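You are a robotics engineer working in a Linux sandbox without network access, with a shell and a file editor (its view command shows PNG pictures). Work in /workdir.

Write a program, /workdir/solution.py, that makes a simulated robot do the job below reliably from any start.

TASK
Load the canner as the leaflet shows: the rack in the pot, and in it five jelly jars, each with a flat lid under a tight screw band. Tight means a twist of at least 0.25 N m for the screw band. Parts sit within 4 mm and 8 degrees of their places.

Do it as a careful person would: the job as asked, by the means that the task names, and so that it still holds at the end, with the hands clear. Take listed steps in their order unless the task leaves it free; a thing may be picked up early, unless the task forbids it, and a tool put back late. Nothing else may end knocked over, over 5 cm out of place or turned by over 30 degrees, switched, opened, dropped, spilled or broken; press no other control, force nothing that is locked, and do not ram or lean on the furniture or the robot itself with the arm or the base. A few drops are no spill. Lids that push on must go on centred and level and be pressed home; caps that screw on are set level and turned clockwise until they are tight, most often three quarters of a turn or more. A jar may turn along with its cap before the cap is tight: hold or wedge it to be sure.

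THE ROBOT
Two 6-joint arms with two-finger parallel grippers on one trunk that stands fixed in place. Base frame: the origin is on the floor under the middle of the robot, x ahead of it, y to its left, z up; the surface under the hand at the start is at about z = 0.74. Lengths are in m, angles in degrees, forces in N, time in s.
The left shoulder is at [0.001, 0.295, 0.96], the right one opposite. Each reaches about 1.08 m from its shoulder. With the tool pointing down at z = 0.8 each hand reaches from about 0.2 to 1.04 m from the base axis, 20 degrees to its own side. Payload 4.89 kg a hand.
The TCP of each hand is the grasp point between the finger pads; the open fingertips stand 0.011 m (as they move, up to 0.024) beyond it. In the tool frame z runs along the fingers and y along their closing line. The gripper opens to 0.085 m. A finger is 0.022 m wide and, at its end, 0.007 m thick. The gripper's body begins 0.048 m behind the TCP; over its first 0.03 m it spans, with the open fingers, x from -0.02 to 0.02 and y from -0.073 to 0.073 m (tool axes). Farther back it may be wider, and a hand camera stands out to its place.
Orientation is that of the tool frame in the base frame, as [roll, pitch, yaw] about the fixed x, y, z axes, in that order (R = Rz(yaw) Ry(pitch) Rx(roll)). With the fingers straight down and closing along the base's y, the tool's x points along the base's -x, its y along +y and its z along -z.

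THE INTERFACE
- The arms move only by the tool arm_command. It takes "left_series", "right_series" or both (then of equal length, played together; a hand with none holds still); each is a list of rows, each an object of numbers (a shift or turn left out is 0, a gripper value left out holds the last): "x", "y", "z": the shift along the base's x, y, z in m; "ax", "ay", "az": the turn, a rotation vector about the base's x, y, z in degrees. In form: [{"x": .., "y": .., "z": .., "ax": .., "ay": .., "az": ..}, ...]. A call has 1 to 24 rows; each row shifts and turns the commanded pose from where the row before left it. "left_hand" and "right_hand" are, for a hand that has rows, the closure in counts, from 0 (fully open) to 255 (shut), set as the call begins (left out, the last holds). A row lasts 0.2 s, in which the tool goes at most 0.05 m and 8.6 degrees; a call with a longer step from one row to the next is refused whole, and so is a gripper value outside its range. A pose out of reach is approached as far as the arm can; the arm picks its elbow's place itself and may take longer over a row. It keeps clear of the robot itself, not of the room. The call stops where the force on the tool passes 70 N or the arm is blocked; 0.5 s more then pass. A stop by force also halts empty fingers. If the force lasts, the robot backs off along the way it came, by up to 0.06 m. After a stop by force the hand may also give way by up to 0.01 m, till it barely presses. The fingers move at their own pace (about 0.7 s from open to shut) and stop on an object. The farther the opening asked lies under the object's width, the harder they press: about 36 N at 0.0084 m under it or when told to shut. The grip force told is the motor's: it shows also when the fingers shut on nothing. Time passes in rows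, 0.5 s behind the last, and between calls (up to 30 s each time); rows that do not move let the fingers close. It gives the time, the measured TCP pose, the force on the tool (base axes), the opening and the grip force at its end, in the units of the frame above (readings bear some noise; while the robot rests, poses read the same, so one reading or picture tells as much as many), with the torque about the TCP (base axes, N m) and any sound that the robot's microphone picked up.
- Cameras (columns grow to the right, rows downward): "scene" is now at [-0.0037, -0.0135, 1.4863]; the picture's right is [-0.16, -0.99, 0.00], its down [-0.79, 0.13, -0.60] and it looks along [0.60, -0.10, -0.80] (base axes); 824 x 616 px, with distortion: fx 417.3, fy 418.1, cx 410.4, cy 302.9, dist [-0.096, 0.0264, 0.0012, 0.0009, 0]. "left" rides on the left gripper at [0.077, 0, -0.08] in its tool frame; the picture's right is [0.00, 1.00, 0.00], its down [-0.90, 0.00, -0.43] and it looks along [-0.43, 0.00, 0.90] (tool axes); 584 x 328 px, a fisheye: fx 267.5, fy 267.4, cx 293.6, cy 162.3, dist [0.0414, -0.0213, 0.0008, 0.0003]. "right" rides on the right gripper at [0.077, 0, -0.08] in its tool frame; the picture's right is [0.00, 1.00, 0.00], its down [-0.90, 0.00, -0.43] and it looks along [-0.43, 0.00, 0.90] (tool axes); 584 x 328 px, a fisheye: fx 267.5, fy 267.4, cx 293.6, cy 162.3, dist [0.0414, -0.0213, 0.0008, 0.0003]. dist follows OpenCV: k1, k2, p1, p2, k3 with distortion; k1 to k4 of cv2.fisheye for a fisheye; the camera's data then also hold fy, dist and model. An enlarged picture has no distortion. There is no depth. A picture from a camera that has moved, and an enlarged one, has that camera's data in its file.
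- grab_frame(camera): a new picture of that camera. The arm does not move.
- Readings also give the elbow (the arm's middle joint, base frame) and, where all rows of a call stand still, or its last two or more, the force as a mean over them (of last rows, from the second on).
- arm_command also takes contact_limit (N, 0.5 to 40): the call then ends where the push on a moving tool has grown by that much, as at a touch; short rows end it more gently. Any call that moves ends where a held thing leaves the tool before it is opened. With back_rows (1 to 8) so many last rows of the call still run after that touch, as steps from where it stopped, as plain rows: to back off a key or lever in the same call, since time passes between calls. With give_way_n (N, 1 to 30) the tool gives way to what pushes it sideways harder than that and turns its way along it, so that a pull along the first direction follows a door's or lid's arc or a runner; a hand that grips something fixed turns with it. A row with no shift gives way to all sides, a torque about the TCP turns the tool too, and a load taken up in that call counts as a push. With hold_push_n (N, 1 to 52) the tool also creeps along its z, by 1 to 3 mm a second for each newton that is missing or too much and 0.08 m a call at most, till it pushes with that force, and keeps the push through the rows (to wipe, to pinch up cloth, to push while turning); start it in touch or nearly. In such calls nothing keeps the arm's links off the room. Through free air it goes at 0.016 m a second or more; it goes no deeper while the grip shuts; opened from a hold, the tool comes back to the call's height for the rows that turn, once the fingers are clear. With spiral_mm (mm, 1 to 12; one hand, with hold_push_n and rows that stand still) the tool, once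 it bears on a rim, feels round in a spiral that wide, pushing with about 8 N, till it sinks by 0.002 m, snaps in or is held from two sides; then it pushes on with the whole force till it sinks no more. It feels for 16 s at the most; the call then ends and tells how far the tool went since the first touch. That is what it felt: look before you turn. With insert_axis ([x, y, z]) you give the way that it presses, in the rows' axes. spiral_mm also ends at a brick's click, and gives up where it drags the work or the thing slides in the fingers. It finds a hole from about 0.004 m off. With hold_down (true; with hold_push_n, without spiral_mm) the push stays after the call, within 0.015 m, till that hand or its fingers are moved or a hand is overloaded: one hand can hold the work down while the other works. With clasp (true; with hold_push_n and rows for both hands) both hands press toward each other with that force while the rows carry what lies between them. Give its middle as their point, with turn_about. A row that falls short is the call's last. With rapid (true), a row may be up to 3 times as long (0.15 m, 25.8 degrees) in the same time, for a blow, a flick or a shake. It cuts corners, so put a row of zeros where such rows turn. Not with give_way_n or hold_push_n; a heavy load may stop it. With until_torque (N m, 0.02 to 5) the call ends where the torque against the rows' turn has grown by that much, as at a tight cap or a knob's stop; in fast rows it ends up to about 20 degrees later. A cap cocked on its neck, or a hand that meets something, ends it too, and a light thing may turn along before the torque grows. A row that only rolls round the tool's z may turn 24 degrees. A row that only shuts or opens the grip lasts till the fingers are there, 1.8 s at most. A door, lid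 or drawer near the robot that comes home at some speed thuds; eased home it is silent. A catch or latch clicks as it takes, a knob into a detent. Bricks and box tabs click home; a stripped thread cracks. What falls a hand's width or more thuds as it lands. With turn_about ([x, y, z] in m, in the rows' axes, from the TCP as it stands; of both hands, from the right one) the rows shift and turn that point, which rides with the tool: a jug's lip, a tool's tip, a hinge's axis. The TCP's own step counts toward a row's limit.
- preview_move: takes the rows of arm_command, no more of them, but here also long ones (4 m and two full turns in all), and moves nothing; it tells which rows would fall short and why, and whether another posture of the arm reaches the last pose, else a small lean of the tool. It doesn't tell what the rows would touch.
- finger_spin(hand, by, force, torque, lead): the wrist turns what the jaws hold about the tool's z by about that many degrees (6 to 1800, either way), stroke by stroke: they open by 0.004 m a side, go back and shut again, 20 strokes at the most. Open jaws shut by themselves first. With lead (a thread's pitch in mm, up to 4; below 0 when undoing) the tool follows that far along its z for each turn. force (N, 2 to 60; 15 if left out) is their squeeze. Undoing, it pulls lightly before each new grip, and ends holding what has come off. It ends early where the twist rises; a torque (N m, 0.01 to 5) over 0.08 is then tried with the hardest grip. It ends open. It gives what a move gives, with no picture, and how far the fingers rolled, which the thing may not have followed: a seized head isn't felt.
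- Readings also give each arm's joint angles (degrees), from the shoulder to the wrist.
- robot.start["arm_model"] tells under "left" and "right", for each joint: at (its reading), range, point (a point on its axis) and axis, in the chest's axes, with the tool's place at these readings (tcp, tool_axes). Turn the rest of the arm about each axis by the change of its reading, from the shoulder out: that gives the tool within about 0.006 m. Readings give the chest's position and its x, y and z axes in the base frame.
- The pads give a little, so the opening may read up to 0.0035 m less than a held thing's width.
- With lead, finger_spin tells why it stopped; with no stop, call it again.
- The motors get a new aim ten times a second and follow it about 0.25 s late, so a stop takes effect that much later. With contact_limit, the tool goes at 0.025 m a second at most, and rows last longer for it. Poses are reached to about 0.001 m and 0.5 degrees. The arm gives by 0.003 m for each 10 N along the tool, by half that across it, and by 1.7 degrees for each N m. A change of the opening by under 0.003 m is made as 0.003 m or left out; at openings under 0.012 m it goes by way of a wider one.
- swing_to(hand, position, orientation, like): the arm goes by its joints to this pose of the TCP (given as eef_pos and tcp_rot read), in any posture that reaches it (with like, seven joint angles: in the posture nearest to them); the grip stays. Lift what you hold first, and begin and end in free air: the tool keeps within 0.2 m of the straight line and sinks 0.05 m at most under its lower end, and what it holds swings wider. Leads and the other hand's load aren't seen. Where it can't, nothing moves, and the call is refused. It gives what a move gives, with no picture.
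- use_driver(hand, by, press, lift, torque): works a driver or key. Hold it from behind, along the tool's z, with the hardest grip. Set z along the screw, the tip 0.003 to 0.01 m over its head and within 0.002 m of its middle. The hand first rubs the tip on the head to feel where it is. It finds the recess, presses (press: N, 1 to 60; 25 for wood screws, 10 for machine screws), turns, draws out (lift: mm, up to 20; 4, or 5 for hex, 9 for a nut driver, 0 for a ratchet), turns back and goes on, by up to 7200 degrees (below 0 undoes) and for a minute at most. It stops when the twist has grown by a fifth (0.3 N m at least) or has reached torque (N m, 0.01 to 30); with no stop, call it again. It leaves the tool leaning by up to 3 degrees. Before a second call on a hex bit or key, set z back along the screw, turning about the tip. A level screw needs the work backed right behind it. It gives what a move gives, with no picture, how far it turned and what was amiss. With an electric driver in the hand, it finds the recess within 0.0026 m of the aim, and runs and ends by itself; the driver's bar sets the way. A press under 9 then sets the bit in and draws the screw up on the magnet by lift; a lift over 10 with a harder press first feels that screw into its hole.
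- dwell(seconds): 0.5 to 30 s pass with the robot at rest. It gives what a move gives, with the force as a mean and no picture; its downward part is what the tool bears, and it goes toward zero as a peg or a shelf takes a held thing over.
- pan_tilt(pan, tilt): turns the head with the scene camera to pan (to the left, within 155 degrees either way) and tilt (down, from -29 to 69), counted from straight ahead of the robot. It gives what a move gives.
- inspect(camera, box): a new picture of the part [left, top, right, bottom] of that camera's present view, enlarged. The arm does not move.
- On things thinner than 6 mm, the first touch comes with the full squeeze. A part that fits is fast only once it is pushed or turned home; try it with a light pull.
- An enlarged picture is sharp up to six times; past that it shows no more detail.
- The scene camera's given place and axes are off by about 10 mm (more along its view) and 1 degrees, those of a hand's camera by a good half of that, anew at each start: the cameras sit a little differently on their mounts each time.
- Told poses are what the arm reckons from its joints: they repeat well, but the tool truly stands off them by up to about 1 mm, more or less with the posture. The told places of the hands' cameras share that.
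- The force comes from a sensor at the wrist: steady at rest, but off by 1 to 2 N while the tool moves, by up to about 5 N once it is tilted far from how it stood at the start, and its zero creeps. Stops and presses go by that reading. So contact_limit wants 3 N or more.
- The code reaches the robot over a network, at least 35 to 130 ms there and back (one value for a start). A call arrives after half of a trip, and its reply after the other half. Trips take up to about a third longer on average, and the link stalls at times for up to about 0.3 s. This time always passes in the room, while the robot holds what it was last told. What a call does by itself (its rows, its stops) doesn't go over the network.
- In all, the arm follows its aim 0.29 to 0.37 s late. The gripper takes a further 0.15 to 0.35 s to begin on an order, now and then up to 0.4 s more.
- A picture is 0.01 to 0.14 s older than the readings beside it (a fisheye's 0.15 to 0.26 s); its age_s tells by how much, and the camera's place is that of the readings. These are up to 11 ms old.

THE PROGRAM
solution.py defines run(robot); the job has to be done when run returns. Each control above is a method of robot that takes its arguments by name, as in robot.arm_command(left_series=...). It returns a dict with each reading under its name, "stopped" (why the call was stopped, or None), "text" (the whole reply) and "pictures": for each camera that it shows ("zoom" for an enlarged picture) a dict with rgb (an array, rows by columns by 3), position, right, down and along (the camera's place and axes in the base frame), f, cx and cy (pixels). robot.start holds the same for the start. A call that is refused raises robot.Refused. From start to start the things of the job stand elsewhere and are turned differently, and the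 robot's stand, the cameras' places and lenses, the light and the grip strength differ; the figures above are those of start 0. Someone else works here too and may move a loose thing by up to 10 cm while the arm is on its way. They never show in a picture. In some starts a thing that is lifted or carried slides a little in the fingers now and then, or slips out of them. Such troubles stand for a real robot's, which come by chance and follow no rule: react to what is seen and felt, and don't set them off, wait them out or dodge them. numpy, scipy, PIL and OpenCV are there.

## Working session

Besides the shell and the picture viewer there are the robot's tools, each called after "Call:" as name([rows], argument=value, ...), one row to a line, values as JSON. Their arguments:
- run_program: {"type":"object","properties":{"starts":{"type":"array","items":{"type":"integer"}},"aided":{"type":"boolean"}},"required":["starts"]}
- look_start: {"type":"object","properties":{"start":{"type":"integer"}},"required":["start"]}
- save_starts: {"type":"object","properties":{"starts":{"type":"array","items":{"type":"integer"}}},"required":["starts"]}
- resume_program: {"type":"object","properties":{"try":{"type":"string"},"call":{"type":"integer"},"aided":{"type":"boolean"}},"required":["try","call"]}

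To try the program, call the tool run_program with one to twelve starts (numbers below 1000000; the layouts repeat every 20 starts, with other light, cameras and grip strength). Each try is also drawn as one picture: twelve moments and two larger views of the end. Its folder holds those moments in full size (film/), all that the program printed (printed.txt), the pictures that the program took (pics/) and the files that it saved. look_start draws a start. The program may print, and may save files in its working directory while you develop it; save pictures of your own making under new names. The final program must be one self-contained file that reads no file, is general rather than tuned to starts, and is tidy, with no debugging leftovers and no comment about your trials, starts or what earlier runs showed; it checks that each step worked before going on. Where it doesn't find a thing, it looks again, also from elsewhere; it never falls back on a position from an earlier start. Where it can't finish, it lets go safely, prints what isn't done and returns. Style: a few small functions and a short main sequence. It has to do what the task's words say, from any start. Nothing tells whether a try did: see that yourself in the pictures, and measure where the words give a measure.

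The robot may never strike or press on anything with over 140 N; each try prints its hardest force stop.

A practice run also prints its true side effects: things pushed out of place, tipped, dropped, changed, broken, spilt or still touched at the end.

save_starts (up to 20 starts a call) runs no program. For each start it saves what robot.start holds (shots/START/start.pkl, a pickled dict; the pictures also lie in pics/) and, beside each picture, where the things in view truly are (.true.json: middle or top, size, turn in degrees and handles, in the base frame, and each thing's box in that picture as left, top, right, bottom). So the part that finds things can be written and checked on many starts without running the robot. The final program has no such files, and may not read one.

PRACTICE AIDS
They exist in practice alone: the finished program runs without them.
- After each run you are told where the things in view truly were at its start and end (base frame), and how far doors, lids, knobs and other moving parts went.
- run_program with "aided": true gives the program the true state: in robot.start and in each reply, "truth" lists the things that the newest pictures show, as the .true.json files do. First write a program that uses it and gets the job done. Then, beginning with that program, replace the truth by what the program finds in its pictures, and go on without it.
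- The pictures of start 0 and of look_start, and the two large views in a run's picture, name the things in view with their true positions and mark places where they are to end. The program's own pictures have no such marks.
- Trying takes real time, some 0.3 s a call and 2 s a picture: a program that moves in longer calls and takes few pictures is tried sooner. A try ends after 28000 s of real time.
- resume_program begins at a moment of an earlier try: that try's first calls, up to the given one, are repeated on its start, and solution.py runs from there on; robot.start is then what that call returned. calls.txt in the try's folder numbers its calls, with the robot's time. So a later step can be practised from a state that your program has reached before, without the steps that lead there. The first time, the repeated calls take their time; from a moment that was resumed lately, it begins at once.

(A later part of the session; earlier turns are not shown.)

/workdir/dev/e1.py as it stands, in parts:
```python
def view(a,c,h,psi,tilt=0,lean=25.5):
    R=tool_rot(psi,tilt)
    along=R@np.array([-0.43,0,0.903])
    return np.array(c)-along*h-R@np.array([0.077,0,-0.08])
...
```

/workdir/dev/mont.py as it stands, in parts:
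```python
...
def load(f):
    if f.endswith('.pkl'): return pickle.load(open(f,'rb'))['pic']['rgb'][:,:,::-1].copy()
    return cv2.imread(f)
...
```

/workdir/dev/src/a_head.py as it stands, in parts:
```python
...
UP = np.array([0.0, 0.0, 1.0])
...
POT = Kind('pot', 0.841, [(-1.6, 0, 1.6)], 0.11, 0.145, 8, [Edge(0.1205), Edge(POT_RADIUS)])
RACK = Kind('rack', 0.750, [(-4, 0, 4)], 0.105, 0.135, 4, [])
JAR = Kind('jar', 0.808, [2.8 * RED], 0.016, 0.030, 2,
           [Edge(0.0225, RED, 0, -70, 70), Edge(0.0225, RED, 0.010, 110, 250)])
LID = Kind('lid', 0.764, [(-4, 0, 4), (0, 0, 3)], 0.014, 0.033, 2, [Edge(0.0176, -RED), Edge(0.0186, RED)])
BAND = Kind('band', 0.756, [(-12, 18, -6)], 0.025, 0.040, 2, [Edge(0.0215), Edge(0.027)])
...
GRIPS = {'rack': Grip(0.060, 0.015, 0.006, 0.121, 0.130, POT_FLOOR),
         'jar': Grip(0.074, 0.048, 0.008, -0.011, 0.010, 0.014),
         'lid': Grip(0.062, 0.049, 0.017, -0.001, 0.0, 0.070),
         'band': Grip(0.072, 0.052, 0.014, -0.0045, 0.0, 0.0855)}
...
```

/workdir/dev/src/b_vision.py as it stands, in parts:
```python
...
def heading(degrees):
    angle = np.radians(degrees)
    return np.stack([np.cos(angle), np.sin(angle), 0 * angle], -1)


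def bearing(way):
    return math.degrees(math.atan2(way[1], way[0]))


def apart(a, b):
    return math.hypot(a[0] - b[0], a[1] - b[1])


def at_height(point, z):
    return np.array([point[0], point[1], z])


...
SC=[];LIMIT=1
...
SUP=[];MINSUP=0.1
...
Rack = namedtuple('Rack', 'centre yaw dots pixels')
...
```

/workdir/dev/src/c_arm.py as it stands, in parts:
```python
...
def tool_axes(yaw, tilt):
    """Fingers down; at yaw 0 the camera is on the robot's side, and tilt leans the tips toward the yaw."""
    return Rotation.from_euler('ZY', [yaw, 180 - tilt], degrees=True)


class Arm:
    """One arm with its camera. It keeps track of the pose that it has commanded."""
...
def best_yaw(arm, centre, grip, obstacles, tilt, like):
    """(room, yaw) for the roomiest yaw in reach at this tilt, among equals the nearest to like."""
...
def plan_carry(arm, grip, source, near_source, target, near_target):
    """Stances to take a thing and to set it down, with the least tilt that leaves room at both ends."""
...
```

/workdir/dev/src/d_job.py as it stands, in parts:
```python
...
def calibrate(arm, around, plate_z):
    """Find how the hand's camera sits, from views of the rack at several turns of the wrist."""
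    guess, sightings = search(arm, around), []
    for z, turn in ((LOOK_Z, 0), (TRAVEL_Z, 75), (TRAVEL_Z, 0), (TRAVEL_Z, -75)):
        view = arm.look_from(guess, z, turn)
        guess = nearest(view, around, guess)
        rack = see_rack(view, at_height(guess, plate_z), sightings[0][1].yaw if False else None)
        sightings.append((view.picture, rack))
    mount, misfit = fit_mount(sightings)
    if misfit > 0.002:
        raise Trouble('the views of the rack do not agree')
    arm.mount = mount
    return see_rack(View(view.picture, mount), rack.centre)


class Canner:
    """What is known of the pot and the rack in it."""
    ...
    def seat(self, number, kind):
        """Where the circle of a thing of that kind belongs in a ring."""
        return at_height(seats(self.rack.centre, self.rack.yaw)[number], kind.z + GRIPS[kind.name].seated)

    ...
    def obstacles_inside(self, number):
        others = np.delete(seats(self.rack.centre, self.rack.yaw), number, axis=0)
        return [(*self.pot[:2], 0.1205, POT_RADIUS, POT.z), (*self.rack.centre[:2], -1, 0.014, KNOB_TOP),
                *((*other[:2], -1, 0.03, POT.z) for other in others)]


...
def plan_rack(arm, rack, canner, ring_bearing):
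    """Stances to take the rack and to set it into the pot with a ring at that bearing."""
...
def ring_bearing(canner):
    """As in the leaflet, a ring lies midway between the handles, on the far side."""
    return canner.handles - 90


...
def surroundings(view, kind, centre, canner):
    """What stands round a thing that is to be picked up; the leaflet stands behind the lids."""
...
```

```bash
cd /workdir/dev; df -h /workdir | tail -1; cat > src/z_dev.py <<'E'


# ================================================================ development only
import pickle, time, traceback
_LOG = []
_S = dict(truth=[], n=0, arms={}, seen={})
np.set_printoptions(precision=4, suppress=True, linewidth=200)
NAMES = dict(jar='jelly jar', lid='flat lid', band='screw band', pot='canner pot', rack='jar rack')
RISE = dict(jar=JAR.z - 0.779, lid=0.001, band=0.008, pot=0.0505, rack=-0.060)


def P(*a):
    if not _LOG:
        _LOG.append(open('log.txt', 'w'))
    print(*a, file=_LOG[0], flush=True)


def NOTE(*a):
    P('  #', *[x for x in a if not isinstance(x, View)])


def TRUE(target, kind):
    return target


def truth_near(name, p):
    T = [t for t in _S['truth'] if t['name'] == NAMES[name]]
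    if not T:
        return None, None
    t = min(T, key=lambda t: np.linalg.norm(np.array(t['centre']) + RISE[name] * UP - p))
    return np.array(t['centre']) + RISE[name] * UP, t


class Spy:
    def __init__(s, robot):
        s._r, s.start, s.Refused, s._n, s._last = robot, robot.start, robot.Refused, 0, robot.start
        _S['truth'] = robot.start.get('truth') or []

    def __getattr__(s, name):
        def call(**kw):
            s._n += 1
            r = getattr(s._r, name)(**kw)
            if r.get('truth'):
                _S['truth'] = r['truth']
            if name in ('grab_frame', 'inspect'):
                pic = dict(list(r['pictures'].values())[0])
                pic['rgb'] = cv2.imencode('.png', pic['rgb'])[1]
                side = kw['camera']
                arm = _S['arms'].get(side)
                stack = [f.name for f in traceback.extract_stack()[:-1] if f.name not in ('<module>', 'retry', 'run', 'look')][-3:]
                pickle.dump(dict(pic=pic, truth=r.get('truth'), cam=side, zoom=name == 'inspect', stack=stack, mount=arm and arm.mount,
                                 p=s._last.get(side + '_eef_pos'), rot=s._last.get(side + '_tcp_rot'), w=s._last.get(side + '_width')),
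                            open('v%04d.pkl' % s._n, 'wb'))
                P('%4d' % s._n, 'PIC', side, name[:4], '/'.join(stack))
            else:
                s._last = r
                for side in ('left', 'right'):
                    if side + '_series' in kw or kw.get('hand') == side:
                        g = lambda k: r.get(side + '_' + k)
                        arm = _S['arms'].get(side)
                        rows = kw.get(side + '_series', [])
                        aim = arm.aim + np.sum([[w.get(k, 0) for k in 'xyz'] for w in rows] + [[0, 0, 0]], 0) if arm else 0
                        opt = {k.replace(side + '_', ''): v for k, v in kw.items() if not k.endswith('series')}
                        ex = [k[:70] for k in r if 'reach' in k or 'sound' in k or 'heard' in k]
                        P('%4d %6.1f' % (s._n, r['clock']), side[0], len(rows), opt or '', g('eef_pos'), 'd', np.round((g('eef_pos') - aim) * 1000, 1), g('tcp_rot'),
                          'F', g('mean force') or g('force'), 'T', g('wrist_torque'), 'w', g('width'), g('gripper_force'), (r['stopped'] or '')[:100], ex or '',
                          [r[k] for k in r if 'sound' in k] or '')
            return r
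        return call


_init = Arm.__init__


def _init2(self, robot, side):
    if side not in robot.start['pictures']:
        robot.start['pictures'][side] = robot.grab_frame(camera=side)['pictures'][side]
    _init(self, robot, side)
    _S['arms'][side] = self


Arm.__init__ = _init2
_fit_circle, _fit_rack, _fit_mount, _handles = fit_circle, fit_rack, fit_mount, handle_bearing
OVERRIDE = set()


def fit_circle(view, kind, guess, **o):
    c = _fit_circle(view, kind, guess, **o)
    t, info = truth_near(kind.name, guess if c is None else c)
    err = ''
    if t is not None and c is not None:
        a = bearing(c - view.origin)
        err = 'err(away,side,z) %s tilt %s' % (np.round(np.array([heading(a), heading(a + 90), UP]) @ (c - t) * 1000, 1), info['tilt'])
    P('     fit', kind.name, o or '', c, 'sup %.2f' % SUP[0], 'spot', np.round(SC[:1], 2), err)
    if t is not None and kind.name in OVERRIDE and np.linalg.norm(t - guess) < 0.02:
        return t if o.get('free_height') else at_height(t, guess[2])
    return c


def fit_rack(view, middle, yaw=None):
    r = _fit_rack(view, middle, yaw)
    t, info = truth_near('rack', middle)
    if r is None:
        P('     fit rack None')
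    else:
        P('     fit rack', r.centre, '%.1f' % r.yaw, len(r.dots), '' if t is None else 'err %s %.1f' % (np.round((r.centre - t) * 1000, 1), (r.yaw - info['yaw'] - 90 + 36) % 72 - 36))
    return r


def fit_mount(s):
    m, e = _fit_mount(s)
    P('     mount', np.round(m[:3] * 1000, 1), np.round(np.degrees(m[3:]), 2), 'misfit %.1f' % (e * 1000))
    return m, e


def handle_bearing(view, pot):
    a = _handles(view, pot)
    t, info = truth_near('pot', pot)
    P('     handles', a, '' if t is None else 'err %.0f' % ((a - info['yaw'] + 90) % 180 - 90))
    return a


_run = run


def run(robot):
    t0 = time.time()
    try:
        (globals().get('experiment') or _run)(Spy(robot))
    except Exception:
        P(traceback.format_exc())
        print(traceback.format_exc()[-300:])
    P('real time', time.time() - t0, 'cpu', time.process_time())
E
cat > build.sh <<'E'
#!/bin/bash
# build.sh [extra files]: development build
cd /workdir/dev; cat src/a_head.py src/b_vision.py src/c_arm.py src/d_job.py src/z_dev.py "$@" > ../solution.py; python3 -m py_compile ../solution.py && wc -l ../solution.py
E
chmod +x build.sh; sed -i 's/, sightings\[0\]\[1\].yaw if False else None//' src/d_job.py; echo "OVERRIDE.add('jar')" > /tmp/o.py; ./build.sh /tmp/o.py
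cat > t5.py <<'E'
import sys,json,pickle,time
sys.path.insert(0,'/workdir')
from solution import *
class R: pass
for s in range(20):
    r=R();r.start=pickle.load(open(f'/workdir/shots/{s}/start.pkl','rb'))
    T=json.load(open(f'/workdir/shots/{s}/pics/000_scene.true.json'))['things']
    g=lambda n:[t for t in T if t['name']==n]
    L,Rr=Arm(r,'left'),Arm(r,'right');c=Canner()
    c.pot=at_height(g('canner pot')[0]['centre'],POT.z);c.handles=g('canner pot')[0]['yaw']%180
    rk=g('jar rack')[0];rack=Rack(at_height(rk['centre'],RACK.z),rk['yaw']+90,0,0)
    t0=time.time()
    print(s,'rack',np.round(plan_rack(L,rack,c,ring_bearing(c))).ravel())
    c.rack=Rack(at_height(c.pot,0.754),ring_bearing(c),0,0)
    for arm,kind in ((Rr,JAR),(Rr,LID),(L,BAND)):
        things=g(NAMES[kind.name]);out=[]
        for n in range(5):
            src=at_height(things[n%len(things)]['centre'],kind.z)
            obs=surroundings(None,kind,src,c)+[(*t['centre'][:2],-1,0.03,t['foot_top_z'][1]) for t in T if t['name'] in('jelly jar','flat lid','screw band') and apart(t['centre'],src)>0.04 and (kind is JAR or t['name']!='jelly jar')]
            try:
                a,b=plan_carry(arm,GRIPS[kind.name],src,obs,c.seat(n,kind),c.obstacles_inside(n))
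                room=[best_yaw(arm,p,GRIPS[kind.name],o,a[1],y)[0]*1000 for p,o,y in ((src,obs,a[0]),(c.seat(n,kind),c.obstacles_inside(n),b[0]))]
                out.append('%4.0f>%4.0f t%3d (%2.0f,%2.0f)'%(a[0],b[0],a[1],*room))
                arm.aim=c.seat(n,kind);arm.axes=tool_axes(*b)
            except Trouble as e: out.append(str(e))
        if s in (0,1,7,10,12,15,17): print('   ',kind.name,' | '.join(out))
print(time.time()-t0)
E
python3 t5.py
```

```text
/dev/vda        252G  1.7G   80G   2% /
810 ../solution.py
0 rack [-6.  0. -6.  0.]
    jar   13>   0 t  0 (13, 8) | -101>-102 t  0 (48,11) |  -33> -32 t  0 (59,12) |   38>  39 t  0 (28,11) |  112> 110 t  0 (44,11)
    lid  124> 165 t  0 (13,12) |   91>  93 t  0 (17,13) |  120> 133 t  0 (15,14) |   57>  59 t  0 (16,12) |   94>  95 t  0 (16,13)
    band    0>  -0 t  0 (18,17) |   64>  62 t  0 (14,13) |  132> 131 t  0 (46,12) |   56>  56 t  0 (249,13) |  100>  98 t  0 (21,14)
1 rack [  2.   0. -26.   0.]
    jar  184> 183 t-11 (39, 8) | -105>-106 t -8 (12, 9) |  -31> -31 t  0 (33,11) |   37>  38 t  0 (48,11) |  107> 109 t  0 (101,11)
    lid   22>  23 t  8 (16,14) |   56>  54 t  8 (22,13) |  -15> -16 t  0 (15,13) |   24>  23 t  0 (16,13) |   93>  94 t  0 (16,13)
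    band    0>   1 t 11 (32,17) |   58>  59 t  0 (59,13) |  132> 130 t  0 (22,12) |   53>  54 t  0 (150,13) |  -45> -45 t  8 (19, 9)
2 rack [12.  0. -9.  0.]
3 rack [  2.   0. -16.   0.]
4 rack [  3.   0. -55.   0.]
5 rack [ 12.   0. -36.   0.]
6 rack [ 7.  0. 11.  0.]
7 rack [11.  0. -8.  0.]
    jar  180> 180 t-11 (38, 8) | -107>-110 t-11 (18, 7) |  -41> -38 t  0 (12,11) |   34>  36 t  0 (15,12) |  109> 107 t  0 (47,11)
    lid   17>  20 t 11 (15,14) |   51>  50 t 11 (20,13) |  -20> -18 t  0 (15,13) |   20>  21 t  0 (16,14) |   93>  92 t  0 (16,13)
    band    1>   1 t  0 (27,19) |   58>  55 t  0 (30,12) |  132> 132 t  0 (14,14) |   50>  50 t  0 (97,14) |   96>  95 t  0 (48,14)
8 rack [  1.   0. -38.   0.]
9 rack [  1.   0. -57.   0.]
10 rack [ 12.   0. -10.   0.]
    jar   87>  90 t  0 (32,12) |  159> 160 t  0 (33,11) | -127>-128 t  0 (47,11) |  -55> -54 t  0 (32,12) |   15>  17 t  0 (43,11)
    lid   74>  75 t  0 (14,14) |  122> 145 t  0 (16,13) |   74>  72 t  0 (14,13) |  111> 111 t  0 (14,14) |  122> 182 t  0 (16,13)
    band  -72> -74 t  0 (35,12) |  -30> -32 t  0 (10,13) |   42>  40 t  0 (33,13) |  114> 113 t  0 (72,14) |   33>  33 t  0 (35,13)
11 rack [  2.   0. -48.   0.]
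12 rack [  1.  10. -40.  10.]
    jar  178> 180 t -8 (45, 9) | -108>-110 t -4 (14,11) |  -40> -39 t  0 (34,11) |   34>  35 t  0 (44,12) |  106> 106 t  0 (34,12)
    lid   19>  20 t  8 (16,13) |   48>  50 t  4 (21,13) |  -18> -19 t  0 (15,12) |   22>  20 t  0 (17,14) |   90>  91 t  0 (17,14)
    band    1>   1 t  4 (47,18) |   57>  55 t  0 (50,12) |  126> 126 t  0 (33,12) |   50>  50 t  0 (55,13) |  -59> -59 t  4 (48,14)
13 rack [  3.   4. -25.   4.]
14 rack [ -1.   0. -52.   0.]
15 rack [ -5.   6. -12.   6.]
    jar   -0>   1 t  0 (33, 8) | -110>-108 t  0 (33,12) |  -40> -38 t  0 (59,11) |   33>  34 t  0 (42,11) |  104> 106 t  0 (35,11)
    lid  123> 161 t  0 (14,12) |   87>  87 t  0 (16,14) |  120> 127 t  0 (16,13) |   56>  54 t  0 (17,13) |   88>  91 t  0 (17,13)
    band  -11> -13 t 14 (53,13) |   60>  60 t  0 (39,14) |  132> 130 t  0 (33,13) |   50>  50 t  0 (56,14) |  -56> -54 t 14 (43,11)
16 rack [  2.   0. -25.   0.]
17 rack [ 6.  8. 10.  8.]
    jar  142> 169 t -4 (16,10) | -117>-115 t -4 (30,10) |  -47> -44 t  0 (33,12) |   23>  25 t  0 (53,11) |  103> 100 t  0 (60,11)
    lid    7>   9 t  4 (15,14) |   46>  45 t  4 (21,14) |  115> 116 t  0 (15,12) |   43>  45 t  0 (19,13) |   82>  80 t  0 (15,12)
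    band  -18> -18 t 17 (15,13) |   50>  51 t  4 (23,14) |  122> 122 t  0 (33,14) |   42>  41 t  0 (44,13) |  -58> -58 t 14 (28, 9)
18 rack [ -2.   0. -13.   0.]
19 rack [  6.   0. -54.   0.]
0.611382246017456
```

Call:
run_program(starts=[1,14,17], aided=true)

```text
start 1: the program ran to its end; ended at 85 s after 63 calls; force stops 0; side effects: sk jar0 is still touched; picture: runs/013_start1/film.png
truly, at the start (base frame, m): canner pot middle [0.806, -0.011, 0.79], turned -87.0 degrees; jar rack middle [0.888, 0.318, 0.81], turned 157.0 degrees; jelly jar middle [0.559, -0.109, 0.779], turned 46.0 degrees; flat lid middle [0.882, -0.256, 0.763], turned -93.0 degrees; jelly jar middle [0.596, -0.242, 0.779], turned 10.0 degrees; flat lid middle [0.877, -0.341, 0.763], turned -93.0 degrees; jelly jar middle [0.69, -0.239, 0.779], turned 165.0 degrees; flat lid middle [0.873, -0.426, 0.763], turned -93.0 degrees; jelly jar middle [0.681, -0.377, 0.779], turned 112.0 degrees; flat lid middle [0.796, -0.294, 0.763], turned -93.0 degrees; jelly jar middle [0.603, -0.552, 0.779], turned -6.0 degrees; flat lid middle [0.791, -0.379, 0.763], turned -93.0 degrees; screw band middle [0.611, 0.018, 0.748], turned -91.0 degrees; screw band middle [0.614, 0.166, 0.748], turned -94.0 degrees; screw band middle [0.649, 0.257, 0.748], turned 149.0 degrees; screw band middle [0.645, 0.519, 0.748], turned -19.0 degrees
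truly, at the end (base frame, m): canner pot middle [0.806, -0.011, 0.79], turned -87.0 degrees; jar rack middle [0.807, -0.012, 0.814], turned 128.0 degrees; jelly jar middle [0.743, -0.058, 0.828], turned 45.0 degrees; flat lid middle [0.882, -0.256, 0.763], turned -93.0 degrees; jelly jar middle [0.596, -0.242, 0.779], turned 10.0 degrees; flat lid middle [0.877, -0.341, 0.763], turned -93.0 degrees; jelly jar middle [0.69, -0.239, 0.779], turned 165.0 degrees; flat lid middle [0.873, -0.426, 0.763], turned -93.0 degrees; jelly jar middle [0.681, -0.377, 0.779], turned 112.0 degrees; flat lid middle [0.796, -0.294, 0.763], turned -93.0 degrees; jelly jar middle [0.603, -0.552, 0.779], turned -6.0 degrees; flat lid middle [0.791, -0.379, 0.763], turned -93.0 degrees; screw band middle [0.611, 0.018, 0.748], turned -91.0 degrees; screw band middle [0.614, 0.166, 0.748], turned -94.0 degrees; screw band middle [0.649, 0.257, 0.748], turned 149.0 degrees; screw band middle [0.645, 0.519, 0.748], turned -19.0 degrees
lution.py", line 718, in call
    r = getattr(s._r, name)(**kw)
           ~~~~~~~~~~~~^^
Refused: 330 is not a number from 0 to 328

start 14: the program ran to its end; ended at 69 s after 51 calls; force stops 0; side effects: none; picture: runs/013_start14/film.png
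truly, at the start (base frame, m): canner pot middle [0.593, -0.073, 0.79], turned -88.0 degrees; jar rack middle [0.733, 0.272, 0.81], turned -37.0 degrees; jelly jar middle [0.409, -0.153, 0.779], turned -87.0 degrees; flat lid middle [0.684, -0.288, 0.763], turned -93.0 degrees; jelly jar middle [0.393, -0.278, 0.779], turned -154.0 degrees; flat lid middle [0.68, -0.373, 0.763], turned -93.0 degrees; jelly jar middle [0.429, -0.483, 0.779], turned 83.0 degrees; flat lid middle [0.676, -0.458, 0.763], turned -93.0 degrees; jelly jar middle [0.409, -0.385, 0.779], turned -43.0 degrees; flat lid middle [0.598, -0.326, 0.763], turned -93.0 degrees; jelly jar middle [0.484, -0.29, 0.779], turned 99.0 degrees; flat lid middle [0.594, -0.412, 0.763], turned -93.0 degrees; screw band middle [0.387, -0.057, 0.748], turned -109.0 degrees; screw band middle [0.396, 0.047, 0.748], turned -61.0 degrees; screw band middle [0.427, 0.143, 0.748], turned -87.0 degrees; screw band middle [0.399, 0.259, 0.748], turned 153.0 degrees
truly, at the end (base frame, m): canner pot middle [0.593, -0.073, 0.79], turned -88.0 degrees; jar rack middle [0.591, -0.074, 0.814], turned -87.0 degrees; jelly jar middle [0.409, -0.153, 0.779], turned -87.0 degrees; flat lid middle [0.684, -0.288, 0.763], turned -93.0 degrees; jelly jar middle [0.393, -0.278, 0.779], turned -154.0 degrees; flat lid middle [0.68, -0.373, 0.763], turned -93.0 degrees; jelly jar middle [0.429, -0.483, 0.779], turned 83.0 degrees; flat lid middle [0.676, -0.458, 0.763], turned -93.0 degrees; jelly jar middle [0.409, -0.385, 0.779], turned -43.0 degrees; flat lid middle [0.598, -0.326, 0.763], turned -93.0 degrees; jelly jar middle [0.484, -0.29, 0.779], turned 99.0 degrees; flat lid middle [0.594, -0.412, 0.763], turned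 -93.0 degrees; screw band middle [0.387, -0.057, 0.748], turned -109.0 degrees; screw band middle [0.396, 0.047, 0.748], turned -61.0 degrees; screw band middle [0.427, 0.143, 0.748], turned -87.0 degrees; screw band middle [0.399, 0.259, 0.748], turned 153.0 degrees
le "solution.py", line 506, in retry
    return step(arm, *args)
  File "solution.py", line 463, in calibrate
    guess = nearest(view, around, guess)
  File "solution.py", line 440, in nearest
    raise Trouble(f'the {kind.name} is not where it was')
<run_path>.Trouble: the pot is not where it was

start 17: the program ran to its end; ended at 116 s after 80 calls; force stops 0; side effects: none; picture: runs/013_start17/film.png
truly, at the start (base frame, m): canner pot middle [0.807, -0.067, 0.79], turned -99.0 degrees; jar rack middle [0.899, 0.375, 0.81], turned -103.0 degrees; jelly jar middle [0.593, -0.171, 0.779], turned -94.0 degrees; flat lid middle [0.916, -0.338, 0.763], turned -90.0 degrees; jelly jar middle [0.6, -0.255, 0.779], turned -95.0 degrees; flat lid middle [0.916, -0.423, 0.763], turned -90.0 degrees; jelly jar middle [0.704, -0.359, 0.779], turned -172.0 degrees; flat lid middle [0.916, -0.508, 0.763], turned -90.0 degrees; jelly jar middle [0.749, -0.618, 0.779], turned -140.0 degrees; flat lid middle [0.832, -0.38, 0.763], turned -90.0 degrees; jelly jar middle [0.692, -0.477, 0.779], turned 53.0 degrees; flat lid middle [0.832, -0.466, 0.763], turned -90.0 degrees; screw band middle [0.599, -0.021, 0.748], turned -96.0 degrees; screw band middle [0.608, 0.073, 0.748], turned -96.0 degrees; screw band middle [0.594, 0.161, 0.748], turned -90.0 degrees; screw band middle [0.624, 0.259, 0.748], turned -99.0 degrees
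truly, at the end (base frame, m): canner pot middle [0.807, -0.067, 0.79], turned -99.0 degrees; jar rack middle [0.807, -0.062, 0.814], turned -98.0 degrees; jelly jar middle [0.887, -0.063, 0.806], turned -68.0 degrees; flat lid middle [0.916, -0.338, 0.763], turned -90.0 degrees; jelly jar middle [0.84, 0.008, 0.793], turned -94.0 degrees; flat lid middle [0.916, -0.423, 0.763], turned -90.0 degrees; jelly jar middle [0.704, -0.359, 0.779], turned -172.0 degrees; flat lid middle [0.916, -0.508, 0.763], turned -90.0 degrees; jelly jar middle [0.749, -0.618, 0.779], turned -140.0 degrees; flat lid middle [0.832, -0.38, 0.763], turned -90.0 degrees; jelly jar middle [0.692, -0.477, 0.779], turned 53.0 degrees; flat lid middle [0.832, -0.466, 0.763], turned -90.0 degrees; screw band middle [0.599, -0.021, 0.748], turned -96.0 degrees; screw band middle [0.608, 0.073, 0.748], turned -96.0 degrees; screw band middle [0.594, 0.161, 0.748], turned -90.0 degrees; screw band middle [0.624, 0.259, 0.748], turned -99.0 degrees
canner.seat(number, kind), canner.obstacles_inside(number))
                                 ^^^^^^^^^^^^^^^^^^^^^^^^^^^^^^^^^^^^^^^^^^^^^^^^^^^^^^^^^^^
  File "solution.py", line 398, in plan_carry
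    raise Trouble('there is no room for the hand')
<run_path>.Trouble: there is no room for the hand
```

```bash
cd /workdir/runs; cut -c1-210 013_start1/log.txt | head -110
```

```text
   1    2.3 l 8  [0.4501, 0.42, 1.0996] d [ 0.1 -0.  -0.4] [-179.9, 0.0, -180.0] F [-0.4, -0.1, -0.1] T [0.01, -0.07, 0.0] w 0.085 0.0   
   2    4.3 r 7  [0.4499, -0.4198, 1.0998] d [-0.1  0.2 -0.2] [179.9, 0.1, 180.0] F [0.4, -0.3, 0.4] T [0.06, 0.03, 0.0] w 0.085 0.0   
   3 PIC scene grab search/overviews/scene
   4    7.5 l 12  [0.9045, 0.3567, 0.9998] d [-0.2  0.1 -0.2] [179.8, 0.1, -175.3] F [-0.7, 0.1, -0.1] T [-0.02, -0.11, 0.0] w 0.085 0.1   
   5 PIC left grab _run_code/calibrate/look_from
     fit rack [0.8872 0.3171 0.75  ] -112.7 184 err [-0.8 -0.9  0. ] 0.3
   6   10.6 l 11  [0.8964, 0.3145, 0.9247] d [-0.2 -0.2 -0.3] [-179.9, -0.1, -102.6] F [-0.2, 0.1, 0.0] T [0.01, -0.04, 0.0] w 0.085 0.1   
   7 PIC left grab _run_code/calibrate/look_from
     fit rack [0.8865 0.3166 0.75  ] -112.6 188 err [-1.5 -1.4  0. ] 0.4
   8   13.7 l 11  [0.8887, 0.3242, 0.9249] d [ 0.3  0.8 -0.1] [179.8, 0.0, -177.5] F [-0.4, -0.4, 0.2] T [0.08, -0.08, 0.01] w 0.085 0.0   
   9 PIC left grab _run_code/calibrate/look_from
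     fit rack [0.8868 0.3171 0.75  ] -112.7 188 err [-1.2 -0.9  0. ] 0.3
  10   16.7 l 11  [0.8883, 0.3153, 0.9246] d [-0.4 -0.  -0.4] [-179.9, 0.0, 107.1] F [-0.4, 0.5, -0.1] T [-0.06, -0.06, -0.01] w 0.085 0.0   
  11 PIC left grab _run_code/calibrate/look_from
     fit rack [0.8869 0.3169 0.75  ] -112.7 192 err [-1.1 -1.1  0. ] 0.3
     mount [-4.4 -0.9 -6. ] [-0.42  0.98 -0.44] misfit 0.3
     fit rack [0.8869 0.3167 0.75  ] -111.9 192 err [-1.1 -1.3  0. ] 1.1
  12 PIC scene grab search/overviews/scene
  13   19.6 l 8  [0.819, 0.02, 1.0] d [-0.7  0.   0. ] [179.9, 0.0, 161.0] F [-0.1, 0.1, 0.7] T [-0.01, -0.01, 0.0] w 0.085 0.1   
  14 PIC left grab _run_code/load_rack/look_from
     fit pot {'window': 0.015} [ 0.8055 -0.0108  0.841 ] sup 0.55 spot [2.05] err(away,side,z) [-0.5 -0.2  0.5] tilt 0
     handles 94.0 err 1
  15   22.1 l 8 {'hand': 76} [0.8864, 0.3171, 0.9249] d [-0.5  0.4 -0.1] [179.9, -0.1, -177.9] F [-0.3, 0.1, -0.2] T [-0.02, -0.05, 0.0] w 0.0605 0.1   
  16 PIC left grab _run_module_as_main/_run_code/load_rack
     fit rack [0.8874 0.3172 0.75  ] -112.0 191 err [-0.6 -0.8  0. ] 1.0
  17   23.4 l 2  [0.8864, 0.3181, 0.9078] d [-1.   0.9 -0.2] [179.8, -0.1, -177.9] F [-0.1, 0.4, 0.2] T [-0.05, -0.03, 0.01] w 0.0605 0.1   
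  18   25.6 l 8 {'contact_limit': 5} [0.8867, 0.3176, 0.8769] d [-0.7  0.4 -0.1] [179.8, -0.1, -177.9] F [-0.6, 0.0, 0.6] T [0.0, -0.1, 0.01] w 0.0605 0.1   
  19   27.1 l 1 {'hand': 211} [0.8867, 0.3177, 0.8769] d [-0.7  0.5 -0.1] [179.8, -0.1, -177.9] F [-0.66, 0.21, 0.72] T [0.24, 0.0, 0.07] w 0.0277 28.2   
  20   28.3 l 4  [0.8867, 0.3179, 0.9941] d [-0.7  0.7 -0.9] [179.8, -0.1, -177.9] F [-0.3, 0.1, -0.3] T [-0.01, -0.05, -0.01] w 0.0148 0.0 stopped in row 4 (left hand): the held thing left the tool; the comman
  21   29.8 l 1 {'hand': 76} [0.8865, 0.3178, 0.9943] d [-0.2 -0.1  0.2] [179.8, -0.1, -177.9] F [-0.39, 0.16, 0.08] T [0.0, -0.05, 0.0] w 0.0601 0.1   
  # trouble load_rack the rack slipped out
  22 PIC scene grab search/overviews/scene
  23   32.1 l 8  [0.8194, 0.019, 0.9999] d [-0.3 -1.  -0.1] [179.8, 0.1, 161.5] F [-0.7, 0.3, -0.4] T [-0.05, -0.1, 0.0] w 0.0601 0.0   
  24 PIC left grab _run_code/load_rack/look_from
     fit pot {'window': 0.015} [ 0.8055 -0.0111  0.841 ] sup 0.51 spot [1.99] err(away,side,z) [-0.3 -0.4  0.5] tilt 0
     handles 94.0 err 1
  25   34.6 l 8 {'hand': 76} [0.887, 0.3167, 0.9249] d [ 0.1  0.  -0.1] [-179.9, 0.2, -177.9] F [-0.5, 0.3, 0.2] T [-0.04, -0.09, 0.0] w 0.0601 0.0   
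  26 PIC left grab _run_module_as_main/_run_code/load_rack
     fit rack [0.8898 0.3173 0.75  ] -113.2 186 err [-0.2 -0.7  0. ] 0.8
  27   35.9 l 2  [0.8892, 0.3176, 0.908] d [-0.6  0.3  0. ] [-179.9, 0.2, -178.0] F [-0.5, 0.3, 0.4] T [-0.05, -0.08, 0.0] w 0.0601 0.0   
  28   38.1 l 8 {'contact_limit': 5} [0.889, 0.3175, 0.8775] d [-0.8  0.2  0.5] [-179.9, 0.2, -178.0] F [-0.5, -0.8, 0.4] T [0.12, -0.07, -0.01] w 0.0601 0.2   
  29   39.6 l 1 {'hand': 211} [0.889, 0.3175, 0.8775] d [-0.8  0.2  0.5] [-179.9, 0.2, -178.0] F [-0.31, -0.33, 0.58] T [-0.08, 0.11, 0.02] w 0.0277 28.1   
  30   41.0 l 4  [0.8895, 0.3175, 0.995] d [-0.3  0.2  0. ] [-179.9, 0.1, -178.0] F [-0.4, 0.4, -2.5] T [-0.04, -0.07, -0.01] w 0.0277 27.6   
  31   43.6 l 9  [0.8059, -0.0117, 0.9949] d [ 0.4 -0.6 -0.1] [-179.8, 0.0, 154.2] F [-0.2, 0.8, -3.2] T [-0.11, -0.04, 0.0] w 0.0277 27.9   
  32 PIC left grab _run_module_as_main/_run_code/load_rack
  # rack over
  33   46.2 l 9 {'contact_limit': 5} [0.8058, -0.0122, 0.9599] d [ 0.3 -1.1 -0.1] [-179.8, 0.0, 154.2] F [-0.5, 0.3, -2.3] T [-0.05, -0.07, 0.01] w 0.0277 28.4   
  34   47.4 l 3  [0.8055, -0.0116, 0.8931] d [-0.  -0.5  0.1] [-179.8, 0.0, 154.2] F [-0.6, 0.8, -2.8] T [-0.13, -0.08, 0.0] w 0.0277 27.7   
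  35   48.8 l 5 {'contact_limit': 5} [0.8058, -0.0118, 0.8877] d [ 0.3 -0.7 10.7] [-179.9, 0.0, 154.2] F [-0.6, 0.1, -2.2] T [-0.03, -0.13, 0.0] w 0.0277 28.4 stopped in row 4 (left hand): the force on the tool
  36   50.2 l 1 {'hand': 76} [0.8058, -0.0118, 0.8877] d [0. 0. 0.] [-179.9, 0.0, 154.2] F [-0.52, 0.22, 0.03] T [-0.03, -0.13, 0.02] w 0.0601 0.0   
  37   51.3 l 2  [0.8052, -0.0117, 0.925] d [-0.6  0.1  0. ] [-179.9, 0.1, 154.2] F [-0.5, -0.2, -0.6] T [0.04, -0.07, -0.02] w 0.0605 0.1   
  38   52.5 l 3  [0.8051, -0.0108, 1.0003] d [-0.4  0.3  0.3] [-179.9, 0.2, 158.8] F [-0.4, 0.5, -0.1] T [-0.08, -0.06, -0.01] w 0.0601 0.0   
  39 PIC left grab _run_code/load_rack/look_from
     fit pot {'window': 0.015} [ 0.8049 -0.0112  0.841 ] sup 0.48 spot [1.46] err(away,side,z) [-1.  -0.5  0.5] tilt 0
     handles 94.0 err 1
     fit rack [ 0.806  -0.0131  0.754 ] -141.5 178 err [-1.  -1.1  0. ] 0.5
  # rack off [ 0.0012 -0.0019 -0.087 ] -1.547507278496198
  40   56.2 l 14  [0.4506, 0.4206, 1.0997] d [ 0.6  0.6 -0.3] [179.9, 0.0, 179.8] F [-0.7, -0.3, 0.1] T [0.04, -0.1, 0.0] w 0.0601 0.0   
  41 PIC scene grab search/overviews/scene
  42   59.8 r 14  [0.8019, 0.0109, 0.9993] d [-0.5  0.9 -0.7] [-180.0, 0.0, -158.6] F [0.6, -0.6, 0.6] T [0.09, 0.06, 0.01] w 0.085 0.1   
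  43 PIC right grab _run_code/calibrate/look_from
     fit rack [ 0.8115 -0.0158  0.754 ] -142.9 179 err [ 4.5 -3.8  0. ] -0.9
  44   62.8 r 11  [0.813, -0.0125, 0.925] d [-0.7  0.6  0. ] [180.0, 0.0, -85.7] F [-0.2, -0.2, 0.8] T [0.03, -0.03, 0.0] w 0.085 0.0   
  45 PIC right grab _run_code/calibrate/look_from
     fit rack [ 0.81   -0.0067  0.754 ] -142.9 179 err [3.  5.3 0. ] -0.9
  46   65.9 r 11  [0.8066, -0.0002, 0.9247] d [-1.2  0.7 -0.3] [-179.9, 0.0, -159.9] F [0.5, -0.4, 0.6] T [0.07, 0.05, 0.03] w 0.085 0.0   
  47 PIC right grab _run_code/calibrate/look_from
     fit rack [ 0.8127 -0.016   0.754 ] -142.7 167 err [ 5.7 -4.   0. ] -0.7
  48   68.9 r 11  [0.8187, -0.0066, 0.9247] d [-1.3  0.3 -0.3] [-179.9, 0.1, 124.4] F [0.2, 0.2, 0.6] T [-0.02, 0.02, 0.0] w 0.085 0.2   
  49 PIC right grab _run_code/calibrate/look_from
     fit rack [ 0.8047 -0.0203  0.754 ] -142.7 181 err [-2.3 -8.3  0. ] -0.7
     mount [ 3.1 -5.8  8.2] [ 0.07  0.32 -0.2 ] misfit 0.4
     fit rack [ 0.8061 -0.0132  0.754 ] -142.4 183 err [-0.9 -1.2  0. ] -0.4
  50 PIC scene grab search/overviews/scene
  # plan jar 0 [ 0.5737 -0.0794  0.808 ] (np.float64(35.98945838586721), 0) (np.float64(37.635522500656315), 0)
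  51   73.2 r 13 {'hand': 34} [0.5726, -0.0787, 0.9246] d [-1.1  0.7 -0.4] [179.9, 0.2, -144.2] F [0.2, -0.3, 0.7] T [0.05, 0.02, 0.01] w 0.0745 0.0   
  52 PIC right grab _run_code/place/pick
     fit jar  [ 0.5589 -0.1088  0.808 ] sup 0.68 spot [3.42] err(away,side,z) [-0.   0.2  0. ] tilt 0
  # plan jar 0 [ 0.559 -0.109  0.808] (np.float64(38.759705511459465), 0) (np.float64(37.635522500656315), 0)
  53   74.4 r 2 {'hand': 34} [0.5581, -0.1075, 0.9245] d [-0.9  1.5 -0.5] [179.9, 0.1, -141.3] F [0.1, 0.2, 0.3] T [-0.02, 0.0, -0.02] w 0.0745 0.1   
  54   75.7 r 3  [0.5585, -0.1078, 0.8474] d [-0.5  1.2 -0.6] [179.9, 0.1, -141.3] F [0.1, -0.1, 0.7] T [0.02, 0.0, 0.01] w 0.0741 0.1   
  55 PIC right grab _run_code/place/pick
     fit jar  [ 0.5606 -0.1081  0.808 ] sup 0.45 spot [2.53] err(away,side,z) [ 1.8 -0.2  0. ] tilt 0
  56   76.8 r 2  [0.5583, -0.1076, 0.8433] d [-0.7  1.4  0.3] [179.9, 0.1, -141.3] F [-0.1, 0.1, 1.0] T [0.0, -0.02, 0.02] w 0.0741 0.1   
  57   79.2 r 9 {'contact_limit': 5} [0.5586, -0.1078, 0.8047] d [-0.4  1.2 -0.3] [179.9, 0.1, -141.3] F [0.3, 0.0, 0.8] T [0.01, 0.03, 0.0] w 0.0741 0.0   
  58   80.5 r 1 {'hand': 112} [0.5588, -0.1078, 0.8051] d [-0.2  1.2  0.1] [-180.0, 0.2, -141.3] F [0.74, -0.54, 1.42] T [-0.01, -0.06, 0.01] w 0.0577 24.3   
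  59   82.0 r 4  [0.5581, -0.108, 0.9248] d [-0.9  1.  -0.2] [179.9, 0.1, -141.3] F [0.3, -0.7, -2.4] T [0.11, 0.02, 0.0] w 0.0577 24.7   
  60   83.8 r 6  [0.7447, -0.0593, 0.9244] d [-0.1  1.1 -0.6] [179.9, -0.2, -142.3] F [0.1, -0.1, -2.4] T [0.01, -0.01, 0.0] w 0.0577 24.7   
  61 PIC right grab _run_module_as_main/_run_code/place
     fit jar {'free_height': True} [ 0.7376 -0.0636  0.9348] sup 0.45 spot [2.53] err(away,side,z) [-7.3  0.9  7.8] tilt 0
  # in hand [-0.0009  0.0005 -0.0003]
     fit rack [ 0.8061 -0.0134  0.754 ] -142.5 93 err [-0.9 -1.4  0. ] -0.5
  62   85.3 r 3  [0.7439, -0.0585, 0.8539] d [-0.1  1.1 -0.2] [179.9, -0.2, -142.3] F [-0.1, 0.0, -2.1] T [0.0, -0.03, 0.01] w 0.0577 24.2   
Traceback (most recent call last):
  File "solution.py", line 805, in run
    (globals().get('experiment') or _run)(Spy(robot))
    ~~~~~~~~~~~~~~~~~~~~~~~~~~~~~~~~~~~~~^^^^^^^^^^^^
  File "solution.py", line 674, in run
    retry(arm, place, kind, canner, number)
    ~~~~~^^^^^^^^^^^^^^^^^^^^^^^^^^^^^^^^^^
  File "solution.py", line 506, in retry
    return step(arm, *args)
  File "solution.py", line 654, in place
    NOTE('low', arm.look(zoom=True))
                ~~~~~~~~^^^^^^^^^^^
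  File "solution.py", line 335, in look
    return View(self.robot.inspect(camera=self.side, box=self.zoom_box)['pictures']['zoom'], self.mount)
                ~~~~~~~~~~~~~~~~~~^^^^^^^^^^^^^^^^^^^^^^^^^^^^^^^^^^^^^
  File "solution.py", line 718, in call
    r = getattr(s._r, name)(**kw)
```

```bash
cd /workdir/runs; grep -E "fit|#|mount|handles|real|stopped" 013_start17/log.txt | cut -c1-200; grep -E "fit|#|mount|handles|real|PIC" 013_start14/log.txt | cut -c1-200
```

```text
     fit rack [0.9029 0.3774 0.75  ] -14.2 194 err [3.9 2.4 0. ] -1.2
     fit rack [0.8964 0.3803 0.75  ] -14.2 191 err [-2.6  5.3  0. ] -1.2
     fit rack [0.9032 0.3782 0.75  ] -14.2 178 err [4.2 3.2 0. ] -1.2
     fit rack [0.9029 0.3717 0.75  ] -14.2 181 err [ 3.9 -3.3  0. ] -1.2
     mount [-4.6 -2.9  6.2] [ 0.56  0.5  -0.3 ] misfit 0.4
     fit rack [0.8989 0.3755 0.75  ] -13.7 189 err [-0.1  0.5  0. ] -0.7
     fit pot {'window': 0.015} [ 0.8068 -0.0653  0.841 ] sup 0.65 spot [2.09] err(away,side,z) [-1.   1.4  0.5] tilt 0
     handles 81.0 err 0
     fit rack [0.8987 0.375  0.75  ] -13.8 175 err [-0.3 -0.   0. ] -0.8
  # rack over
  25   38.6 l 5 {'contact_limit': 5} [0.8062, -0.0648, 0.8811] d [0.2 0.6 4.2] [-179.9, 7.8, -169.0] F [-0.1, 0.1, -1.3] T [-0.06, -0.01, 0.01] w 0.0281 21.5 stopped in row 5 (left hand): the force on
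     fit pot {'window': 0.015} [ 0.8062 -0.0659  0.841 ] sup 0.58 spot [1.41] err(away,side,z) [-1.1  0.6  0.5] tilt 0
     handles 81.0 err 0
     fit rack [ 0.8071 -0.0644  0.754 ] -8.9 195 err [0.1 0.6 0. ] 0.1
  # rack off [ 0.0008  0.0016 -0.087 ] 0.1385108915591431
     fit rack [ 0.8083 -0.069   0.754 ] -9.1 190 err [ 1.3 -4.   0. ] -0.1
     fit rack [ 0.8109 -0.0637  0.754 ] -9.1 190 err [3.9 1.3 0. ] -0.1
     fit rack [ 0.8082 -0.068   0.754 ] -9.1 182 err [ 1.2 -3.   0. ] -0.1
     fit rack [ 0.8032 -0.0659  0.754 ] -9.1 185 err [-3.8 -0.9  0. ] -0.1
     mount [ 3.  -0.6  4.7] [0.05 0.21 0.24] misfit 0.4
     fit rack [ 0.8069 -0.0637  0.754 ] -9.2 186 err [-0.1  1.3  0. ] -0.2
  # plan jar 0 [ 0.6037 -0.1619  0.808 ] (np.float64(167.5309898398475), -4) (np.float64(169.0014986403777), -4)
     fit jar  [ 0.5924 -0.1709  0.808 ] sup 0.61 spot [3.17] err(away,side,z) [ 0.6 -0.   0. ] tilt 0
  # plan jar 0 [ 0.593 -0.171  0.808] (np.float64(141.87418624066515), -4) (np.float64(169.0014986403777), -4)
     fit jar  [ 0.5911 -0.1691  0.808 ] sup 0.46 spot [3.1] err(away,side,z) [ 2.7 -0.1  0. ] tilt 0
     fit jar {'free_height': True} [ 0.8867 -0.0817  0.9331] sup 0.80 spot [3.1] err(away,side,z) [-3.7 -0.1  6.1] tilt 0
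  # in hand [ 0.0001 -0.0022 -0.0003]
     fit rack [ 0.8073 -0.0628  0.754 ] -9.3 84 err [0.3 2.2 0. ] -0.3
  # low
  55   83.6 r 9 {'contact_limit': 4} [0.8826, -0.0799, 0.8478] d [-1.1 -2.5 31.9] [179.8, -4.2, -11.3] F [0.1, -0.1, -1.7] T [0.03, 0.03, -0.01] w 0.0569 18.2 stopped in row 4 (right hand): the force 
  # left 0.02790000000000004
     fit rack [ 0.8078 -0.0607  0.754 ] -8.5 155 err [0.8 1.3 0. ] -0.5
     fit jar  [ 0.8899 -0.068   0.822 ] sup 0.13 spot [3.1] err(away,side,z) [ -4.8   3.2 -13. ] tilt 24
  # placed [0.0027 0.0124 0.    ]
  # plan jar 1 [ 0.6112 -0.2463  0.808 ] (np.float64(-115.91096800981983), -4) (np.float64(-114.89372095448354), -4)
     fit jar  [ 0.5994 -0.2541  0.808 ] sup 0.61 spot [3.31] err(away,side,z) [-0.5 -1.   0. ] tilt 0
  # plan jar 1 [ 0.6   -0.255  0.808] (np.float64(-116.73741057244662), -4) (np.float64(-114.89372095448354), -4)
     fit jar  [ 0.5985 -0.2541  0.808 ] sup 0.43 spot [2.56] err(away,side,z) [-0.  -1.7  0. ] tilt 0
     fit jar {'free_height': True} [0.8445 0.0135 0.9355] sup 0.66 spot [2.56] err(away,side,z) [-6.4  0.6  7.5] tilt 0
  # in hand [0.0002 0.0004 0.0003]
     fit rack [ 0.8061 -0.0613  0.754 ] -8.5 66 err [-0.9  0.7  0. ] -0.5
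  # low
  74  112.0 r 9 {'contact_limit': 4} [0.8385, 0.006, 0.8196] d [-1.  -0.6  4.1] [-179.9, -3.9, 64.7] F [-0.1, -0.4, -2.2] T [0.05, -0.02, -0.01] w 0.0581 21.5 stopped in row 9 (right hand): the force 
  # left 9.999999999999246e-05
     fit rack [ 0.8064 -0.0608  0.754 ] -8.5 149 err [-0.6  1.2  0. ] -0.5
     fit jar  [0.84  0.009 0.822] sup 0.76 spot [2.56] err(away,side,z) [-0.9 -0.4  0. ] tilt 0
  # placed [-0.0009 -0.0006  0.    ]
  # trouble place there is no room for the hand
  # trouble place there is no room for the hand
  # trouble place there is no room for the hand
real time 701.919198513031 cpu 7.49739632
   3 PIC scene grab search/overviews/scene
   5 PIC left grab _run_code/calibrate/look_from
     fit rack [0.7356 0.2669 0.75  ] 53.2 190 err [ 2.6 -5.1  0. ] 0.2
   7 PIC left grab _run_code/calibrate/look_from
     fit rack [0.7383 0.2736 0.75  ] 53.1 176 err [5.3 1.6 0. ] 0.1
   9 PIC left grab _run_code/calibrate/look_from
     fit rack [0.7348 0.2676 0.75  ] 53.2 185 err [ 1.8 -4.4  0. ] 0.2
  11 PIC left grab _run_code/calibrate/look_from
     fit rack [0.7282 0.2693 0.75  ] 53.2 189 err [-4.8 -2.7  0. ] 0.2
     mount [ 4.2 -1.1 -1.8] [0.21 0.08 0.67] misfit 0.2
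     fit rack [0.7325 0.2731 0.75  ] 52.6 186 err [-0.5  1.1  0. ] -0.4
  12 PIC scene grab search/overviews/scene
  14 PIC left grab _run_code/load_rack/look_from
     fit pot {'window': 0.015} [ 0.5908 -0.0728  0.841 ] sup 0.61 spot [2.01] err(away,side,z) [-2.  -0.9  0.5] tilt 0
     handles 92.0 err 0
  16 PIC left grab _run_module_as_main/_run_code/load_rack
     fit rack [0.7324 0.273  0.75  ] 52.5 190 err [-0.6  1.   0. ] -0.5
  22 PIC left grab _run_module_as_main/_run_code/load_rack
  # rack over
  29 PIC left grab _run_code/load_rack/look_from
     fit pot {'window': 0.015} [ 0.5923 -0.0719  0.841 ] sup 0.48 spot [1.35] err(away,side,z) [-1.2  0.5  0.5] tilt 0
     handles 91.0 err -1
     fit rack [ 0.5906 -0.0726  0.754 ] 2.1 185 err [-0.4  1.4  0. ] -0.9
  # rack off [-0.0017 -0.0007 -0.087 ] 1.1234339950362084
  31 PIC scene grab search/overviews/scene
  33 PIC right grab _run_code/calibrate/look_from
     fit rack [ 0.5895 -0.0784  0.754 ] 2.7 166 err [-1.5 -4.4  0. ] -0.3
  35 PIC right grab _run_code/calibrate/look_from
     fit rack [ 0.5947 -0.0749  0.754 ] 2.6 161 err [ 3.7 -0.9  0. ] -0.4
  37 PIC right grab _run_code/calibrate/look_from
  # trouble calibrate the pot is not where it was
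  38 PIC scene grab search/overviews/scene
  40 PIC right grab _run_code/calibrate/look_from
     fit rack [ 0.5896 -0.0785  0.754 ] 2.6 167 err [-1.4 -4.5  0. ] -0.4
  42 PIC right grab _run_code/calibrate/look_from
     fit rack [ 0.5949 -0.0751  0.754 ] 2.6 158 err [ 3.9 -1.1  0. ] -0.4
  44 PIC right grab _run_code/calibrate/look_from
  # trouble calibrate the pot is not where it was
  45 PIC scene grab search/overviews/scene
  47 PIC right grab _run_code/calibrate/look_from
     fit rack [ 0.5895 -0.0783  0.754 ] 2.6 163 err [-1.5 -4.3  0. ] -0.4
  49 PIC right grab _run_code/calibrate/look_from
     fit rack [ 0.5949 -0.0749  0.754 ] 2.6 160 err [ 3.9 -0.9  0. ] -0.4
  51 PIC right grab _run_code/calibrate/look_from
  # trouble calibrate the pot is not where it was
real time 394.0489044189453 cpu 3.060741183
```

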